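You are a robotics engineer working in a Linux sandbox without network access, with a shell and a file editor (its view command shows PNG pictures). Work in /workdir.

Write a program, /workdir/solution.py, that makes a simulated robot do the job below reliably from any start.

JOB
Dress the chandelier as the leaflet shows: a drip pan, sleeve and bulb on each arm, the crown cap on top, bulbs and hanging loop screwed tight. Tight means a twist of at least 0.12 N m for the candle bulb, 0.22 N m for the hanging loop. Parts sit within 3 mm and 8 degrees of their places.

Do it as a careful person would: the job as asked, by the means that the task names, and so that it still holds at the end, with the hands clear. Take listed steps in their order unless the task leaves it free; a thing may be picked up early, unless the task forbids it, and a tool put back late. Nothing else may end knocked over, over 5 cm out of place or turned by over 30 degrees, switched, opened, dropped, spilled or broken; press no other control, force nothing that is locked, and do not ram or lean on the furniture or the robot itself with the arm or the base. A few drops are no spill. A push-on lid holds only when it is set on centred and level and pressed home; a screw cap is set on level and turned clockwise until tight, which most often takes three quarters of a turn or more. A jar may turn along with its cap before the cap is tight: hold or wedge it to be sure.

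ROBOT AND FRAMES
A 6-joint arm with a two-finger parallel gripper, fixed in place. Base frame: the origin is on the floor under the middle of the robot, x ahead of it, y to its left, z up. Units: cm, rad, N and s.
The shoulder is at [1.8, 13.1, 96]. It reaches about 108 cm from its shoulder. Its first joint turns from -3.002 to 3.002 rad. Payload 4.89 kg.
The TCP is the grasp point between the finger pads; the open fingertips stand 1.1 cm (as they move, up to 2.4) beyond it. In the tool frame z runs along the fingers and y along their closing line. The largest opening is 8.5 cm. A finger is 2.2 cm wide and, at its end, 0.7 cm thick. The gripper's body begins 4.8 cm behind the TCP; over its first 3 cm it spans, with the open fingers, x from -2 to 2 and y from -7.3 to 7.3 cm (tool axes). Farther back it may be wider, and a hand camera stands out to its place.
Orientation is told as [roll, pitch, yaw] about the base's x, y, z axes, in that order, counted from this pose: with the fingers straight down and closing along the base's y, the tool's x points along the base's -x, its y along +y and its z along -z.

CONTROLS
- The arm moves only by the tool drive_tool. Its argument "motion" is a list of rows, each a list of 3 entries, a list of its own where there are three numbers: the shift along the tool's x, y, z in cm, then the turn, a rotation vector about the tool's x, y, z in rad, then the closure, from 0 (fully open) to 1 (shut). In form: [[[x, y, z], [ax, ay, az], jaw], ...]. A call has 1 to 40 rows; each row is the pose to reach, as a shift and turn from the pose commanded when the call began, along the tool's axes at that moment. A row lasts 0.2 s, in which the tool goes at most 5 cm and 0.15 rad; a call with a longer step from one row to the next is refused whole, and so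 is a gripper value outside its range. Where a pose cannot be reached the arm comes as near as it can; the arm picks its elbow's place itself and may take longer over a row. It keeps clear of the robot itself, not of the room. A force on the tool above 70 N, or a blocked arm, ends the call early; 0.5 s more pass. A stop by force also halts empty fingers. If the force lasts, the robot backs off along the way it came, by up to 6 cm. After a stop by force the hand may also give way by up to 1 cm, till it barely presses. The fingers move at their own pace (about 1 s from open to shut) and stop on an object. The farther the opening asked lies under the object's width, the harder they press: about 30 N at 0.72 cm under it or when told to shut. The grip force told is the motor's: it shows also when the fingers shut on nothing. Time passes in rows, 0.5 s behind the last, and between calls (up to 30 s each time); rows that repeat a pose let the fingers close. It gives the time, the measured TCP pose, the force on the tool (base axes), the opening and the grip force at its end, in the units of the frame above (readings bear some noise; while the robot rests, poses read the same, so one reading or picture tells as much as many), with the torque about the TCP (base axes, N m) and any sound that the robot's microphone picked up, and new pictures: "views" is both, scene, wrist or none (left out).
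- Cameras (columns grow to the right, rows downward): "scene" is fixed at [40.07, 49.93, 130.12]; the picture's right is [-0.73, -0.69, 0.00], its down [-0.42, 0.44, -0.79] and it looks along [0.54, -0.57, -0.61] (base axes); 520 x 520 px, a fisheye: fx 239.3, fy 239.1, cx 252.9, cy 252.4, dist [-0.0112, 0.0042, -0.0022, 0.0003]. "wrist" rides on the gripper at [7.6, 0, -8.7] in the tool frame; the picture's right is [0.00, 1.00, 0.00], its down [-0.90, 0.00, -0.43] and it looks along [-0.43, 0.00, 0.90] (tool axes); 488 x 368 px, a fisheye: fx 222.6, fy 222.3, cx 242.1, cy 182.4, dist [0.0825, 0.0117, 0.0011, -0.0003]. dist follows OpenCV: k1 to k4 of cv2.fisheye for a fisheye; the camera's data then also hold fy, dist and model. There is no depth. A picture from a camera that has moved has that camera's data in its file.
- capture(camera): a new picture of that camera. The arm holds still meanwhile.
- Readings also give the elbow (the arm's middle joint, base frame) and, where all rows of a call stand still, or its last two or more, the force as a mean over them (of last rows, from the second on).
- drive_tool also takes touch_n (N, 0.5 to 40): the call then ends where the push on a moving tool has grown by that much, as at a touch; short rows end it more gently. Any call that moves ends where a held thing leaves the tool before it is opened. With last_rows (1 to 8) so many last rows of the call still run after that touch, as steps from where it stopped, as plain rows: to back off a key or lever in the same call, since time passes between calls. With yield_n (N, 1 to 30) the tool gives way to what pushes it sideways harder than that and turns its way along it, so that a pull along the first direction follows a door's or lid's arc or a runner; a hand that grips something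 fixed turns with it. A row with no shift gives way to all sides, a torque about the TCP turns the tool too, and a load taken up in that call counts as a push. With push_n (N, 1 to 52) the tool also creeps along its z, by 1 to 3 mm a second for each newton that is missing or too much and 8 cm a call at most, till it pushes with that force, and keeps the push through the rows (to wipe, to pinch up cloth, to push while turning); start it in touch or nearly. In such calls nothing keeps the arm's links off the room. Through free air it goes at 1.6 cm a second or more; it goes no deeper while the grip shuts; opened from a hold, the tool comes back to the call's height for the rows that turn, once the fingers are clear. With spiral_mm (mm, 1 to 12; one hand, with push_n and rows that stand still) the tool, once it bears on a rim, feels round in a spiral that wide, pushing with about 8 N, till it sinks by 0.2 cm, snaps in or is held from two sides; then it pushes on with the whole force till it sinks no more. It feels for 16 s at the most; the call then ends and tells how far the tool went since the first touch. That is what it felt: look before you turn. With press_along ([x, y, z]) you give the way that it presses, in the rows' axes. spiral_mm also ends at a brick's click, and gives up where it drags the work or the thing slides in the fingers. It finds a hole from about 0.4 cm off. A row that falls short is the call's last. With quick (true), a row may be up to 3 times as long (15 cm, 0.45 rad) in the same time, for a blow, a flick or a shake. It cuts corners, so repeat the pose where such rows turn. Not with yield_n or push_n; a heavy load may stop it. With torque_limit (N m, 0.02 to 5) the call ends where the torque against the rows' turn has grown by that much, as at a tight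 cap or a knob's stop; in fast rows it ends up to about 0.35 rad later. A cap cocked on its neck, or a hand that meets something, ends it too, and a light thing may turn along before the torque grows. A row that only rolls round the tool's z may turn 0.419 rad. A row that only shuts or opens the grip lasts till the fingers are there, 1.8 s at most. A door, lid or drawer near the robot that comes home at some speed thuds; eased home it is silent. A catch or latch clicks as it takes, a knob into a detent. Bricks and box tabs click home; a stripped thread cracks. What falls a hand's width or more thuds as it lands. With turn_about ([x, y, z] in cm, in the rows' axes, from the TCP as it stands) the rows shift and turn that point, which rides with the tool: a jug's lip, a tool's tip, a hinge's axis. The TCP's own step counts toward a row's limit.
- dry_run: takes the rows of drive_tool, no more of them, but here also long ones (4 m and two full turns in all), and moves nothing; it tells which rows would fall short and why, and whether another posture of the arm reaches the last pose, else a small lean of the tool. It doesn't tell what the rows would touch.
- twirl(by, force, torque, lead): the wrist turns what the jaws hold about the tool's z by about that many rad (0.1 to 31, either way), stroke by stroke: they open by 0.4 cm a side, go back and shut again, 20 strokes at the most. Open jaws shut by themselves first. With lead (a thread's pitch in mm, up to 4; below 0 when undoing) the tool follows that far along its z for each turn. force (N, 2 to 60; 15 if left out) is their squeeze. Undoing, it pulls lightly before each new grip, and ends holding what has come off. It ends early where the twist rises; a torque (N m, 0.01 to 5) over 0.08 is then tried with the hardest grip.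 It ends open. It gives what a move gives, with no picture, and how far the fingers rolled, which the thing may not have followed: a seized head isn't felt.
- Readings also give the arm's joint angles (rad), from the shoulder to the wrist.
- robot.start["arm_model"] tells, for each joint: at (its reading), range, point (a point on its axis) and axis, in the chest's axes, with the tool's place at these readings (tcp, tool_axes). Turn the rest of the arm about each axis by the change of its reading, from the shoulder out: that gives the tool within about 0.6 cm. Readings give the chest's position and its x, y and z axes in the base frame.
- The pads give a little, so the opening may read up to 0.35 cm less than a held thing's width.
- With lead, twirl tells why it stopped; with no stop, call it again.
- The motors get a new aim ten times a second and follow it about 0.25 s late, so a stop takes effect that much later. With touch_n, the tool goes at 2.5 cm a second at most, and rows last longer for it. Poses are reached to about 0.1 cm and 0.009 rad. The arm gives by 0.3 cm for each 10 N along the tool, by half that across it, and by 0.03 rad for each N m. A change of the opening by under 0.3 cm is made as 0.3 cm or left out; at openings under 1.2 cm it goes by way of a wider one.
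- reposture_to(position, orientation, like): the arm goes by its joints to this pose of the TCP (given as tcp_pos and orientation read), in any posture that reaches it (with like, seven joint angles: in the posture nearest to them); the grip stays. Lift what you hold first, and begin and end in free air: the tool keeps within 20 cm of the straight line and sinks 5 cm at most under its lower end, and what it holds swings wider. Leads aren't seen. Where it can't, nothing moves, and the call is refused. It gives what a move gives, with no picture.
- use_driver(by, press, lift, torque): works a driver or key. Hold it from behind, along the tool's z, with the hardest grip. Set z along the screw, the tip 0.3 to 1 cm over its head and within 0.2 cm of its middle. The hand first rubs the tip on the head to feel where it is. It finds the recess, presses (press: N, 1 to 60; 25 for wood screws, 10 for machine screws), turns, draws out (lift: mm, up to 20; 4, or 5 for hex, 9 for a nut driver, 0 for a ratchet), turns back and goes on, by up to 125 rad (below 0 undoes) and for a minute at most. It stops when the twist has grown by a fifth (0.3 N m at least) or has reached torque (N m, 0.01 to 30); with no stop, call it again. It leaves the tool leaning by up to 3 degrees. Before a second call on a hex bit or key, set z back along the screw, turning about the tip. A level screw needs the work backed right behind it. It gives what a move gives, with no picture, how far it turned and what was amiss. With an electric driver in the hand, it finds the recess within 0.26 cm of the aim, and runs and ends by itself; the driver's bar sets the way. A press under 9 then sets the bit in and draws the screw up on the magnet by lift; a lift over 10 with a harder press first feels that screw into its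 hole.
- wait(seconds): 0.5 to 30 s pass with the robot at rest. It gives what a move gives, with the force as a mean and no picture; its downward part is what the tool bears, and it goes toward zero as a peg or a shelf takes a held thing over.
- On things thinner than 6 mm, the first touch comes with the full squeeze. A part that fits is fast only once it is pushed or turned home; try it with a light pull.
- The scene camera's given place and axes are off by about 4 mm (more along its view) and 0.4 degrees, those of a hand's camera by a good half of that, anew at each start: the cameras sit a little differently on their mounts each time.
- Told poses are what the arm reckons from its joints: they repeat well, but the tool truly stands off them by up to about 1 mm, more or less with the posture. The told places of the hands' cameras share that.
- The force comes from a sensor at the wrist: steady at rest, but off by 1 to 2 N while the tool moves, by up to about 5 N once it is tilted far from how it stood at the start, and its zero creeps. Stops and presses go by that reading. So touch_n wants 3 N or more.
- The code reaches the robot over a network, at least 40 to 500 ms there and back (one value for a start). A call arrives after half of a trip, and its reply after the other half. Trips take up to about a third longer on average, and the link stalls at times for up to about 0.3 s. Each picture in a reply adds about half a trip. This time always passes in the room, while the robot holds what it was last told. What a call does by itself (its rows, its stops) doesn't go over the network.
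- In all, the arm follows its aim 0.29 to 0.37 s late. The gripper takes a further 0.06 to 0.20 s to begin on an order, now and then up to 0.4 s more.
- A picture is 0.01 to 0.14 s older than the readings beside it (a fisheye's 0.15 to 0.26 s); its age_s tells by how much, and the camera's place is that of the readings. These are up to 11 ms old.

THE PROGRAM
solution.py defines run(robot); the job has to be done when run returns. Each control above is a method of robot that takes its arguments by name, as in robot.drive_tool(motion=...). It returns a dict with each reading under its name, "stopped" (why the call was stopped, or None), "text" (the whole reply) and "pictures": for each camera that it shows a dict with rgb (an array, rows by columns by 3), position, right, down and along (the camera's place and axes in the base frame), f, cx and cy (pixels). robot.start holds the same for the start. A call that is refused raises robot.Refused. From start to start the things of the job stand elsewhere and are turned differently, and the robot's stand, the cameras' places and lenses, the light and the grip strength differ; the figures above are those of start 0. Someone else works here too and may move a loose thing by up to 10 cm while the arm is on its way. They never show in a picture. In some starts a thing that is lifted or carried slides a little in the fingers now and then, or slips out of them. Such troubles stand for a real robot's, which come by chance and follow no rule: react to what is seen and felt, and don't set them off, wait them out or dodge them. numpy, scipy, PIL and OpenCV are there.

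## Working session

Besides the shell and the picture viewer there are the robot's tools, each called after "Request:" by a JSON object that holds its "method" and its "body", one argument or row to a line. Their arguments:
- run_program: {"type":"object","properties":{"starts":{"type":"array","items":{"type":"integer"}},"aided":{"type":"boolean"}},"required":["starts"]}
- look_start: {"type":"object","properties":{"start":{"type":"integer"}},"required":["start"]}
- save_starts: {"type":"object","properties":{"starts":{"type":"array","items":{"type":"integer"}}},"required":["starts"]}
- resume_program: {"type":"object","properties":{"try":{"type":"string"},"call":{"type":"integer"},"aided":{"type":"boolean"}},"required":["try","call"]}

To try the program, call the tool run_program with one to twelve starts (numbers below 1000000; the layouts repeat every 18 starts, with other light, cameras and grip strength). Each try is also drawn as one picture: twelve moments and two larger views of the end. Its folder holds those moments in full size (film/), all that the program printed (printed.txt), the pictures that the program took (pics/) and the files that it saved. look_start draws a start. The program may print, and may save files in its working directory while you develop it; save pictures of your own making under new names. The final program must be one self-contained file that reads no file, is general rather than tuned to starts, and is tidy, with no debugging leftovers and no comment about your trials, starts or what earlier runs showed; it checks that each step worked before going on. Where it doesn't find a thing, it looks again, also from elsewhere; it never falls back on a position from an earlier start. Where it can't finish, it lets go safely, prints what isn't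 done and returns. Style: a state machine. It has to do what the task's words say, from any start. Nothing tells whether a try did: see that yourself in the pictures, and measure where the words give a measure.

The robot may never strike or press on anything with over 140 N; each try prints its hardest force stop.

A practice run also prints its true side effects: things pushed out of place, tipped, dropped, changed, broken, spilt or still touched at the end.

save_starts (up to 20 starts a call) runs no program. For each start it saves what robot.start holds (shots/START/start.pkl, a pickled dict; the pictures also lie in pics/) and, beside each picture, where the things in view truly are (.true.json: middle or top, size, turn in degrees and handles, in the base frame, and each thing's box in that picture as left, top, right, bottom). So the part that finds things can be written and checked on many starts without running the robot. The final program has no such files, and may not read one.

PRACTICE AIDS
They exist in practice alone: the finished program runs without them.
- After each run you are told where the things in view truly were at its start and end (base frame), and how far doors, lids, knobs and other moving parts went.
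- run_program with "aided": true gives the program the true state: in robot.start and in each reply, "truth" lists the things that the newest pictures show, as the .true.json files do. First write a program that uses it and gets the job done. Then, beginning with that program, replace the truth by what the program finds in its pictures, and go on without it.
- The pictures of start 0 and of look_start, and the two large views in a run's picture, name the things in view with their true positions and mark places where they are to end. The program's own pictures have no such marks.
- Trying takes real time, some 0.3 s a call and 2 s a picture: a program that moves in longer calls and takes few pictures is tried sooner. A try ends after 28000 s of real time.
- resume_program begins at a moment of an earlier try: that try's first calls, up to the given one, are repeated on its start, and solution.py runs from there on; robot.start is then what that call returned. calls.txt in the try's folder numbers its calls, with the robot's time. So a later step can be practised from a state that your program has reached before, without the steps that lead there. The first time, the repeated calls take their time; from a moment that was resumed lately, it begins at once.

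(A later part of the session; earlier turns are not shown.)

```bash
cd /workdir/dev; cat src/40_view.py src/50_world.py
```

```text
# ---------------------------------------------------------------- seeing

# Colours as (brightness, its spread, blueness, its spread), in log ratios to the table's blue.
COLOURS = {'table': (-.1, .4, 0., .085), 'dark': (-.95, .27, -.28, .12), 'bronze': (-.1, .28, -.53, .055),
           'pale': (.12, .25, -.39, .055), 'white': (.62, .17, -.32, .09), 'wood': (.15, .3, -.76, .08),
           'brass': (0., .4, -1.25, .25)}
# How a colour's outline shows, going outward: as weights of lighter, darker, bluer and less blue.
CONTRAST = {'dark': (1, 0, 0, 0), 'white': (0, .6, 1, 0), 'brass': (0, 0, .7, 0), 'wood': (0, 0, 1.2, 0),
            'pale': (.3, .35, 1.6, 1.2), 'bronze': (.3, .3, 1.6, .6)}
ANY_CONTRAST = (1.6, 1.6, 1.6, 1.6)         # for a part in the air, which may be in shade or before anything
ON_TABLE = (1., 1., .005, 1e-4, 1e-4, 1.)   # how a thing that rests on the table may be off, as for fit
SPANS = (4, 3, 2, 1.5, 1, 1)                # how many pixels away edges are sought, step by step

# Match is the share of the visible outline that lies on an edge; seen counts the views by the share that they show.
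Fit = namedtuple('Fit', 'pose match seen')


class Edges(namedtuple('Edges', 'points normals offset good seen')):
    """Outline points, their normals in pixels per cm, their edges' offsets and strengths, and the share in sight."""

    def slope(self, centre, frame):
        """How many pixels each point moves outward for shifts along, and turns about, the axes of frame."""
        return np.hstack([self.normals @ frame, np.cross(self.points - centre, self.normals) @ frame])


class View:
    """One picture with its camera. Pixels that the hand covers are never used."""

    def __init__(self, picture, blue=None, tool=None, opening=OPEN):
        position, right = np.array(picture['position'], float), np.array(picture['right'], float)
        self.told = Pose(position, axes(picture['along'], right))
        self.camera, self.tool = self.told, tool
        self.focal, self.centre = np.array([picture['f'], picture['fy']]), np.array([picture['cx'], picture['cy']])
        self.lens = np.append(np.array(picture['dist'])[::-1], 1.)
        rgb = picture['rgb'].astype(np.float32) + 4
        smooth = cv2.GaussianBlur(rgb, (0, 0), .9)
        self.blue = self.table_colour(smooth, blue)
        self.rgb = cv2.GaussianBlur(rgb, (0, 0), .6) / self.blue
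        ratio = np.log(smooth / self.blue)
        self.light, self.tint = ratio.mean(2), ratio[..., 2] - ratio[..., 0]
        self.free = np.zeros(self.light.shape, np.uint8)
        cv2.circle(self.free, tuple(int(c) for c in self.centre), int(self.focal[0] * 1.13), 1, -1)
        self.free[:2] = self.free[-2:] = self.free[:, :2] = self.free[:, -2:] = 0
        if tool is not None:
            for low, high in hand_boxes(opening)[:-2]:
                edges = np.linspace(corners(low, high), corners(low, high)[:, None], 6).reshape(-1, 3)
                cv2.fillConvexPoly(self.free, cv2.convexHull(self.pixels(tool.apply(edges)).astype(np.int32)), 0)
            self.free = cv2.erode(self.free, np.ones((5, 5), np.uint8))

    @staticmethod
    def table_colour(rgb, known):
        red, green, blue = np.moveaxis(rgb[::2, ::2], 2, 0)
        tint = np.log(blue / red)
        bluish = (green > 45) & (green > 1.06 * red) & (tint > .11)
        if known is not None:
            bluish &= abs(tint - math.log(known[2] / known[0])) < .08
        if known is not None and bluish.mean() < .1 or not bluish.any():
            return known if known is not None else np.float32([100, 118, 132])
        return np.median(rgb[::2, ::2][bluish], 0)

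    def share(self, colour):
        """How likely each pixel is to show this colour; 'other' stands for all but the table's."""
        odds = {name: np.exp(-((self.light - a) / b) ** 2 / 2 - ((self.tint - c) / d) ** 2 / 2)
                for name, (a, b, c, d) in COLOURS.items()}
        total = sum(odds.values()) + .002
        odds.update(other=total - odds['table'], pale=odds['pale'] + .7 * odds['white'])
        return odds[colour] / total

    def pixels(self, points):
        local = (points - self.camera.p) @ self.camera.R
        off = np.hypot(local[..., 0], local[..., 1]) + 1e-9
        angle = np.minimum(np.arctan2(off, local[..., 2]), 1.7)
        scale = angle * np.polyval(self.lens, angle * angle) / off
        return local[..., :2] * scale[..., None] * self.focal + self.centre

    @staticmethod
    def sample(image, pixels):
        return cv2.remap(image, pixels.astype(np.float32), None, cv2.INTER_LINEAR)

    def clear_of(self, spheres):
        """The mask of usable pixels that show none of these spheres."""
        mask = self.free.copy()
        sizes = 1.1 * spheres[:, 3] * self.focal[0] / np.linalg.norm(spheres[:, :3] - self.camera.p, axis=1) + 1
        for column, row, size in np.rint(np.column_stack([self.pixels(spheres[:, :3]), sizes])).astype(int).tolist():
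            cv2.circle(mask, (column, row), size, 0, -1)
        return mask

    def outline(self, shape, pose):
        """Points on a shape's outline, about two pixels apart, with their outward normals and their pieces' numbers."""
        eye, found = self.camera.p, []
        for piece in (pose.apply(cloud) for _, cloud in shape.pieces):
            local = (piece - eye) @ axes(piece.mean(0) - eye, np.array([1., .1, .01]))
            start = piece[cv2.convexHull((local[:, :2] / local[:, 2:]).astype(np.float32), returnPoints=False)[:, 0]]
            run = np.roll(start, -1, 0) - start
            normal = np.cross(unit(start + run - eye), unit(start - eye))
            reach = np.append(0, np.cumsum(np.linalg.norm(normal, axis=1)))
            spacing = max(2 / self.focal[0], reach[-1] / 160)
            place = np.interp(np.arange(0, reach[-1], spacing), reach, np.arange(len(reach)))
            side = place.astype(int)
            found.append((start[side] + run[side] * (place - side)[:, None], unit(normal)[side], unit(normal)))
        points, normals = (np.vstack([f[i] for f in found]) for i in (0, 1))
        owner = np.repeat(np.arange(len(found)), [len(f[0]) for f in found])
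        keep = np.ones(len(points), bool)
        for i, (_, _, sides) in enumerate(found):
            keep &= (owner == i) | ((unit(points - eye) @ sides.T).max(1) > 1.5 / self.focal[0])
        return points[keep], normals[keep], owner[keep]

    def edges(self, shape, pose, mask, span, contrast=None):
        """The nearest good edge across a shape's outline, at each point of it that the mask leaves in sight."""
        points, normals, owner = self.outline(shape, pose)
        seen = self.sample(mask, self.pixels(points)[None])[0] > 0
        points, normals, owner = points[seen], normals[seen], owner[seen]
        if not seen.any():
            return Edges(points, normals, np.zeros(0), np.zeros(0), 0.)
        pixel = np.linalg.norm(points - self.camera.p, axis=1, keepdims=True) / self.focal[0]
        steps = np.arange(-math.ceil(2 * span) - 2., math.ceil(2 * span) + 3.)
        profile = self.sample(self.rgb, self.pixels(points[:, None] + steps[:, None] * (normals * pixel)[:, None]))
        rise = (profile[:, 2:] - profile[:, :-2]) / (profile.mean((1, 2), keepdims=True) + .2)
        light, tint = rise.mean(2), rise[..., 2] - rise[..., 0]
        expected = np.array([contrast or CONTRAST[colour] for colour, _ in shape.pieces])[owner]
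        strength = (np.maximum([light, -light, tint, -tint], 0) * expected.T[:, :, None]).sum(0)
        before, here, after = strength[:, :-2], strength[:, 1:-1], strength[:, 2:]
        offset = steps[2:-2] + np.clip((after - before) / (2 * np.maximum(2 * here - before - after, 1e-6)), -.5, .5)
        good = np.where((here >= before) & (here >= after), np.clip(here / .2 - .15, 0, 1), 0)
        best = np.arange(len(points)), (good * np.exp(-(offset / span) ** 2 / 2)).argmax(1)
        return Edges(points, normals / pixel, offset[best], good[best], seen.mean())


def settle(found, slopes, span, spread, change):
    """One robust least-squares step of some parameters toward the edges found, and how well the edges then match."""
    slope, prior = np.vstack(slopes), np.diag(np.array(spread, float) ** -2)
    offset, good = np.concatenate([e.offset for e in found]), np.concatenate([e.good for e in found])
    step = np.zeros(len(change))
    for _ in range(3):
        weighted = slope.T * (good / (1 + ((offset - slope @ step) * 1.6 / span) ** 2) ** 2 / span ** 2)
        step = np.linalg.solve(weighted @ slope + prior, weighted @ offset - prior @ change)
    return change + step, (good * np.exp(-(offset - slope @ step) ** 2 / 2)).sum() / (len(good) + 4)


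def fit(shape, pose, views, masks=None, spread=ON_TABLE, frame=np.eye(3), spans=SPANS, contrast=None):
    """Moves a shape until its outline lies on the edges in the views.

    Spread is how far the pose may be off, as three shifts and three turns along the axes of frame."""
    middle, first, change = shape.spheres[:, :3].mean(0), pose, np.zeros(6)
    masks = masks or [view.free for view in views]
    for span in spans:
        found = [view.edges(shape, pose, mask, span, contrast) for view, mask in zip(views, masks)]
        change, match = settle(found, [e.slope(pose.apply(middle), frame) for e in found], span, spread, change)
        pose = first.turned(turn(frame @ change[3:]), first.apply(middle)).moved(frame @ change[:3])
    return Fit(pose, match, sum(e.seen for e in found))


def calibrate(pose, views):
    """Fits the chandelier and the camera's true seat on the hand together. Gives the fit and that seat."""
    first, change = pose, np.zeros(12)
    spread = (1, 1, 1e-4, 1e-6, 1e-6, .1) + (.1, .1, .2, .0015, .0015, .0015)
    for span in (4, 3, 3, 2, 2, 1.5, 1, 1, 1):
        found = [view.edges(CHANDELIER, pose, view.free, span) for view in views]
        slopes = [np.hstack([e.slope(pose.p, np.eye(3)), -e.slope(*view.camera)]) for e, view in zip(found, views)]
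        change, match = settle(found, slopes, span, spread, change)
        pose, seat = Pose(first.p + change[:3], turn(change[3:6]) @ first.R), Pose(change[6:9], turn(change[9:]))
        for view in views:
            view.camera = view.told * seat
    return Fit(pose, match, sum(e.seen for e in found)), seat


def fit_in_hand(shape, pose, view, margin):
    """Fits a held part. It counts as slid or swung between the pads if it then matches better by this margin."""
    # Only its colour tells the outer edge of a bronze rim from the inner one.
    tool, contrast = view.tool, None if shape in (PAN, CAP) else ANY_CONTRAST

    def loosely(start, spans):
        return fit(shape, start, [view], None, (.25, .1, .25, .02, .06, .02), tool.R, spans, contrast)

    def merit(found):
        return (found.match - .35) * found.seen - np.dot(found.pose.gap(pose), (.03, .1))
    snug = fit(shape, pose, [view], None, (.12, .1, .15, .02, .025, .02), tool.R, (8, 6) + SPANS, contrast)
    starts = [pose.turned(turn(tool.R[:, 1] * swing), tool.p).moved(tool.R @ (x, 0, z))
              for x, z, swing in itertools.product((-.9, -.45, 0, .45, .9), (-.7, 0, .7, 1.4), (-.3, -.15, 0, .15, .3))]
    rough = sorted((loosely(start, (8, 5, 3, 2)) for start in starts), key=merit)[-8:]
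    slid = max((loosely(found.pose, (2, 1.5, 1, 1)) for found in rough), key=merit)
    return slid if merit(slid) > merit(snug) + margin else snug._replace(pose=pose.blend(snug.pose, .6))


def level_grid(low, high, cell):
    """Points (rows, columns, 3) at height zero between two corners."""
    return np.stack(np.meshgrid(*(np.arange(a, b, cell) for a, b in zip(low[:2], high[:2])), [0.]), -1)[:, :, 0]


class Plan:
    """What the views show at a given height, laid out on a level grid and averaged."""

    def __init__(self, views, masks, low, high, cell):
        self.views, self.masks, self.cell = views, masks, cell
        self.grid = level_grid(low, high, cell)

    def layer(self, z, colour):
        """The mean share of a colour in each cell at height z; nearer views count more, and unseen cells get little."""
        points, share, total = self.grid + UP * z, .015, .1
        for view, mask in zip(self.views, self.masks):
            pixels = view.pixels(points)
            weight = View.sample(mask, pixels) * np.minimum(45 ** 2 / ((points - view.camera.p) ** 2).sum(2), 2)
            share, total = share + View.sample(view.share(colour), pixels) * weight, total + weight
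        return np.float32(share / total)

    def search(self, shape, rest, z, yaws, floor, count, inside=None, colour=None):
        """The best places for a resting shape, as poses, judged by its footprint at height z above the table."""
        spheres = placed(rest, shape.spheres)
        spheres = spheres[abs(spheres[:, 2] - z) < spheres[:, 3] + 1]
        n = int((np.linalg.norm(spheres[:, :2], axis=1) + spheres[:, 3]).max() / self.cell + 1.2 / self.cell)
        cells = np.stack(np.meshgrid(*[np.arange(-n, n + 1) * self.cell] * 2), -1)
        gap = (np.linalg.norm(cells[:, :, None] - spheres[:, :2], axis=3) - spheres[:, 3]).min(2).astype(np.float32)
        share = self.layer(TABLE + z, colour or shape.pieces[0][0])
        scores = []
        for yaw in yaws:
            rotation = cv2.getRotationMatrix2D((n, n), -math.degrees(yaw), 1)
            turned = cv2.warpAffine(gap, rotation, gap.shape, borderValue=9)
            body, border = (k.astype(np.float32) / k.sum() for k in (turned < -.05, abs(turned - .7) < .35))
            scores.append(cv2.filter2D(share, -1, body - .8 * border))
        score, which = np.max(scores, 0), np.argmax(scores, 0)
        peaks = (score > floor) & (score >= cv2.dilate(score, np.ones((int(2.4 / self.cell) | 1,) * 2, np.uint8)))
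        if inside is not None:
            peaks[peaks] = inside(self.grid[peaks])
        spots, which = self.grid[peaks] + UP * TABLE, which[peaks]
        return [Pose(spots[i], turn(UP * yaws[which[i]])) * rest for i in np.argsort(-score[peaks])[:count]]
# ---------------------------------------------------------------- what is where

class Thing:
    """A shape in its place."""

    def __init__(self, shape, pose):
        self.shape, self.pose = shape, pose
        self.slack = shape in THREADS       # it still has to be screwed tight
        self.studied = False                # it has been measured from several sides

    @property
    def spheres(self):
        return placed(self.pose, self.shape.spheres)

    @property
    def middle(self):
        return self.spheres[:, :3].mean(0)

    @property
    def lowest(self):
        return (self.spheres[:, 2] - self.spheres[:, 3]).min()

    @property
    def upturned(self):
        return self.shape in TOPPLES and self.pose.R[2, 2] < 0

    @property
    def symmetric(self):
        """It looks the same from all sides."""
        return abs(self.pose.R[2, 2]) > .9 and self.shape is not LOOP

    @property
    def grips(self):
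        return STRADDLES if self.shape is LOOP and self.pose.R[2, 2] > .8 else GRIPS[self.shape]

    @property
    def leaning(self):
        """It rests in none of its usual ways."""
        tilts = np.arccos(np.clip([pose.R[2, 2] for pose in [self.pose, UPRIGHT] + self.shape.rests], -1, 1))
        return abs(tilts[1:] - tilts[0]).min() > .13


def reversed_pose(shape, pose):
    """The pose of a lying part that is turned end for end."""
    middle = (shape.spheres[:, 2].max() + .4) / 2 + .3 * (shape is BULB)
    return pose.turned(turn(UP * np.pi), pose.apply(UP * middle))


def touching(a, b):
    """How far two sets of spheres stay apart; below zero where they overlap."""
    return (np.linalg.norm(a[:, None, :3] - b[:, :3], axis=2) - a[:, None, 3] - b[:, 3]).min()


def largest_patch(cells, grain):
    """The largest connected patch of marked cells, without what is thinner than grain; all cells if there is none."""
    cells = cv2.morphologyEx(np.uint8(cells), cv2.MORPH_OPEN, np.ones((grain, grain)))
    count, labels, stats, _ = cv2.connectedComponentsWithStats(cells)
    return labels == (1 + stats[1:, 4].argmax() if count > 1 else 0)


class World:
    """The table, the chandelier, the furnishings and the parts, as last seen."""
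    # What is searched for: the shape, its way of resting, the height looked at, the turns tried, and the least score.
    SEARCHES = [(BULB, 0, 1.75, 15, .35), (PAN, 0, 1.1, 1, .25), (CAP, 0, 1., 1, .25),
                (SLEEVE, 0, 5., 1, .2), (SLEEVE, 1, 1.3, 12, .3), (LOOP, 0, 1., 24, .3), (LOOP, 1, 2.6, 16, .35)]

    def __init__(self):
        self.chandelier = self.table = self.half = None
        self.furnishings, self.loose, self.fitted = [], [], []
        self.failed = []        # tool poses in which taking or putting on a part went wrong
        self.chance = np.random.default_rng(0)

    def failures(self, thing):
        return sum(np.linalg.norm(pose.p - thing.middle) < 6 for pose in self.failed)

    def things(self, *without):
        return [t for t in [self.chandelier] + self.furnishings + self.fitted + self.loose if t and t not in without]

    def spheres(self, *without):
        return np.vstack([t.spheres for t in self.things(*without)] + [np.zeros((0, 4))])

    def posts(self, shape):
        """The points on the table under the posts that still lack a part of this shape."""
        spots = [SOCKET_RADIUS * heading(i * np.pi / 2) for i in range(4)] if ORDER.count(shape) > 1 else [np.zeros(3)]
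        return [p for p in self.chandelier.pose.apply(np.array(spots))
                if not any(t.shape is shape and np.linalg.norm((t.pose.p - p)[:2]) < 3 for t in self.fitted)]

    def post_under(self, thing):
        """The point under the post on which a loose part stands upright; None if it stands on none."""
        foot = thing.pose.p - UP * MOUNTS[thing.shape].rest
        spots = [spot for spot in self.posts(thing.shape) if np.linalg.norm(spot - foot) < 1.1]
        return spots[0] if spots and thing.pose.R[2, 2] > .98 else None

    def put_on(self, thing, spot, R):
        """Notes that a part now rests on the post over this point, turned about like these axes."""
        self.loose.remove(thing)
        self.fitted.append(thing)
        thing.pose = Pose(spot + UP * MOUNTS[thing.shape].rest, axes(UP, R[:, 0]))

    def masks(self, views, things):
        """For each view the pixels that these things leave clear; the chandelier's flat foot hides nothing."""
        spheres = np.vstack([t.spheres[t.spheres[:, 2] > TABLE + .6] if t is self.chandelier else t.spheres
                             for t in things])
        return [view.clear_of(spheres) for view in views]

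    def sight(self, view, target, *without):
        """The pixels of a view in which nothing stands before the target, given as spheres."""
        spheres = self.spheres(*without)
        distances, to_target = (np.linalg.norm(s[:, :3] - view.camera.p, axis=1) for s in (spheres, target))
        spheres = spheres[(distances < to_target.mean()) & (spheres[:, 2] > target[:, 2].min())]
        apart = (np.linalg.norm(spheres[:, None, :3] - target[:, :3], axis=2) - target[:, 3]).min(1) > .5
        return view.clear_of(spheres[apart])

    def on_table(self, points, margin=0.):
        return (abs((points - self.table.p) @ self.table.R)[..., :2] + margin < self.half).all(-1)

    def ground(self, point):
        """The height of the highest thing that may bear a part at this place."""
        x, y, _ = abs(self.chandelier.pose.inverse().apply(point))
        tops = [t.shape.pieces[0][1][:, 2].max() for t in self.furnishings
                if t.shape is not LEAFLET and (abs(t.pose.inverse().apply(point))[:2] < (15, 4)).all()]
        return TABLE + max(tops + [.75 * (x + y < 9.9)])

    def find_chandelier(self, views):
        plan = Plan(views, [v.free for v in views], (-60, -110), (120, 110), .5)
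        yaws = np.radians(np.arange(0, 90, 2))
        fits = [fit(CHANDELIER, pose, views) for pose in plan.search(SOCKETS, UPRIGHT, 13, yaws, .3, 4)]
        fits = [f for f in fits if f.match > .4 and f.seen > 1]
        if fits:
            self.chandelier = Thing(CHANDELIER, max(fits, key=lambda f: f.match).pose)
        return bool(fits)

    def find_furnishings(self, views):
        """The table's edges, the two wooden racks and the leaflet."""
        centre, self.furnishings = self.chandelier.pose.p, []
        masks = self.masks(views, [self.chandelier] + self.fitted)
        plan = Plan(views, masks, centre - 85, centre + 85, .5)
        top = plan.grid[largest_patch(plan.layer(TABLE, 'table') > .4, 5)]
        middle, size, angle = cv2.minAreaRect(np.float32(top[:, :2]))
        back = heading(math.radians(angle + 90 * (size[0] > size[1])))
        self.table = Pose(np.array([*middle, TABLE]), axes(UP, np.cross(back, UP) * np.sign(back[:2] @ middle)))
        self.half = np.array([max(size), min(size)]) / 2
        for pose in plan.search(BLOCK, UPRIGHT, 2, np.radians(np.arange(0, 180, 5)), .42, 4, self.on_table):
            fits = {shape: fit(shape, pose, views, masks, spans=(6, 4, 3, 2, 1, 1)) for shape in (BLOCK, BOARD)}
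            shape, found = max(fits.items(), key=lambda item: item[1].match)
            if found.match > .5 and all(t.shape is not shape for t in self.furnishings):
                self.furnishings.append(Thing(shape, found.pose))
        masks = self.masks(views, [self.chandelier] + self.fitted + self.furnishings)
        plan = Plan(views, masks, centre - 85, centre + 85, .5)
        yaws = bearing(self.table.R[:, 0]) + np.radians(np.arange(-60, 61, 3))
        fits = [fit(LEAFLET, pose, views, masks, (3, 3, .005, 1e-4, 1e-4, 1), spans=(12, 8, 6, 4, 3, 2, 1, 1))
                for pose in plan.search(LEAFLET, UPRIGHT, 0, yaws, .4, 3, lambda p: self.on_table(p, 12), 'other')]
        self.furnishings += [Thing(LEAFLET, f.pose) for f in sorted(fits, key=lambda f: -f.match)[:1]]

    @staticmethod
    def measure(shape, pose, views, masks, spans=SPANS):
        """Fits a resting part, either way up; one that rests on something else may be at any height."""
        thing, contrast = Thing(shape, pose), ANY_CONTRAST if pose.p[2] > TABLE + 7 else None
        rise, lean = (.2, .06) if thing.leaning else (.1, .01) if thing.lowest > TABLE + .3 else (.005, 1e-4)
        spread = (1, 1, rise, lean, lean, 1e-4 if thing.symmetric else 1)
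        fits = [fit(shape, pose, views, masks, spread, spans=spans, contrast=contrast)]
        if shape in TOPPLES and not thing.leaning:
            flipped = pose * shape.rests[1]
            fits.append(fit(shape, flipped, views, masks, spread, spans=(8, 6) + spans, contrast=contrast))
        fits = [f._replace(match=f.match - .1 * Thing(shape, f.pose).upturned) for f in fits]
        return max(fits, key=lambda f: f.match - .3 * abs(Thing(shape, f.pose).lowest - thing.lowest))

    @staticmethod
    def measure_freely(shape, starts, views, masks):
        """The best fit, at any slant, from some rough starts."""
        def loosely(start, spans):
            contrast = ANY_CONTRAST if start.p[2] > TABLE + 7 else None
            found = fit(shape, start, views, masks, (1, 1, 1, .4, .4, .4), spans=spans, contrast=contrast)
            return found._replace(match=found.match - .1 - (Thing(shape, found.pose).lowest < TABLE - .35))
        rough = sorted((loosely(start, (8, 5, 4, 3, 2)) for start in starts), key=lambda f: f.match)[-3:]
        return max((loosely(found.pose, (2, 1.5, 1, 1)) for found in rough), key=lambda f: f.match)

    def measure_leaning(self, shape, pose, views, masks):
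        """Fits a part that may have come to rest on something."""
        middle, sides = Thing(shape, pose).middle, [pose] + [pose * shape.rests[-1]] * (shape in TOPPLES)
        starts = [side.turned(turn(slant * heading(i * np.pi / 2)), middle).moved(UP * rise)
                  for side in sides for slant, rise, i in [(0, .7, 0), (0, 2.6, 0)] + [(.45, 1., i) for i in range(4)]]
        return self.measure_freely(shape, starts, views, masks)

    def measure_askew(self, thing, views):
        """Fits a part that may hang askew on the top of its post."""
        shape, top = thing.shape, np.append(thing.pose.p[:2], TABLE + MOUNTS[thing.shape].entry - .1)
        masks = [self.sight(view, placed(UPRIGHT.moved(top), shape.spheres), thing) for view in views]
        starts = [Pose(top, turn(.33 * heading(i * np.pi / 3)) @ turn(UP * k * np.pi / 6))
                  for i in range(6) for k in range(6 if shape is LOOP else 1)]
        return self.measure_freely(shape, starts, views, masks)

    def measure_nearby(self, thing, view):
        """Fits a resting part in a close picture; if it has rolled or been nudged, its surroundings are searched."""
        shape, masks = thing.shape, [self.sight(view, thing.spheres, thing)]
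        found = self.measure(shape, thing.pose, [view], masks)
        if found.match > .65:
            return found
        others, yaws = self.spheres(thing), (0,) if thing.symmetric else (-.35, 0, .35)
        starts = [thing.pose.turned(turn(UP * yaw), thing.middle).moved((x, y, 0))
                  for x, y, yaw in itertools.product(np.arange(-2, 3), np.arange(-2, 3), yaws)]
        fits = [self.measure(shape, start, [view], masks, spans=(8, 6) + SPANS) for start in starts]
        fits = [f for f in fits if f.match > max(.6, found.match + .15) and f.seen > .5
                and touching(placed(f.pose, shape.spheres), others) > -.8]
        return max([found] + fits, key=lambda f: f.match)

    def measure_on_post(self, thing, views, highest=0.):
        """Fits a part that is on its post, where it may have turned, or sit higher than thought, up to this height."""
        shape, fits = thing.shape, []
        spread = (.08, .08, .2, .02, .02, .2 if shape is LOOP else 1e-4)
        yaws = np.arange(8 if shape is LOOP else 1) * np.pi / 8
        for rise, yaw in itertools.product(np.arange(0, max(highest - thing.pose.p[2], .1), .5), yaws):
            pose = thing.pose.turned(turn(UP * yaw), thing.pose.p).moved(UP * rise)
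            masks = [self.sight(view, placed(pose, shape.spheres), thing) for view in views]
            found = [fit(shape, pose, views, masks, spread, contrast=contrast) for contrast in (None, ANY_CONTRAST)]
            fits += [(f.match - .08 * (rise > 0) - .08 * (yaw > 0) - (f.seen < .3), f) for f in found]
        return max(fits, key=lambda f: f[0])[1]

    def find_parts(self, views, leaning):
        """Looks for the parts that are not yet fitted, also for leaning ones if so told; tells whether it found all.

        A part that stays missing keeps its last place, to be kept clear of and looked at from close by."""
        tall = [self.chandelier] + self.fitted + [t for t in self.furnishings if t.shape is LEAFLET]
        masks = self.masks(views, tall)
        reach = self.table.apply(corners((*-self.half, 0), (*self.half, 0)))
        plan, candidates = Plan(views, masks, reach.min(0) - 3, reach.max(0) + 3, .3), []
        before, self.loose, wanted = self.loose, [], list(ORDER)
        for thing in self.fitted:
            wanted.remove(thing.shape)
        for shape, rest, z, turns, floor in (s for s in self.SEARCHES if s[0] in wanted):
            yaws = np.arange(turns) * (2 if shape is LOOP else 1) * np.pi / turns
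            count = 24 if z > 3 else 12
            for pose in plan.search(shape, shape.rests[rest], z, yaws, floor, count, lambda p: self.on_table(p, -1)):
                starts = [pose] + [reversed_pose(shape, pose)] * (shape is BULB)
                for start, lift in itertools.product(starts, {0., self.ground(Thing(shape, pose).middle) - TABLE}):
                    candidates.append((shape, self.measure(shape, start.moved(UP * lift), views, masks)))
        candidates += [(t.shape, self.measure(t.shape, t.pose, views, masks)) for t in before]

        def vacant(shape, found):
            return shape in wanted and touching(placed(found.pose, shape.spheres), self.spheres()) > -.8
        for threshold in (.72, .55):
            if threshold < .7:
                masks = self.masks(views, tall + self.loose)
                candidates = [(s, self.measure(s, f.pose, views, masks)) for s, f in candidates
                              if s in wanted and f.match > .15]
                doubtful = sorted((c for c in candidates if leaning and vacant(*c)), key=lambda c: -c[1].match)[:12]
                candidates += [(s, self.measure_leaning(s, f.pose, views, masks)) for s, f in doubtful]
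            for shape, found in sorted(candidates, key=lambda c: -c[1].match):
                if found.match > threshold and found.seen > .8 and vacant(shape, found):
                    self.loose.append(Thing(shape, found.pose))
                    wanted.remove(shape)
        self.loose += [t for t in before if t.shape in wanted
                       and not any(np.linalg.norm(t.middle - new.middle) < 2 for new in self.loose)]
        return not wanted
```

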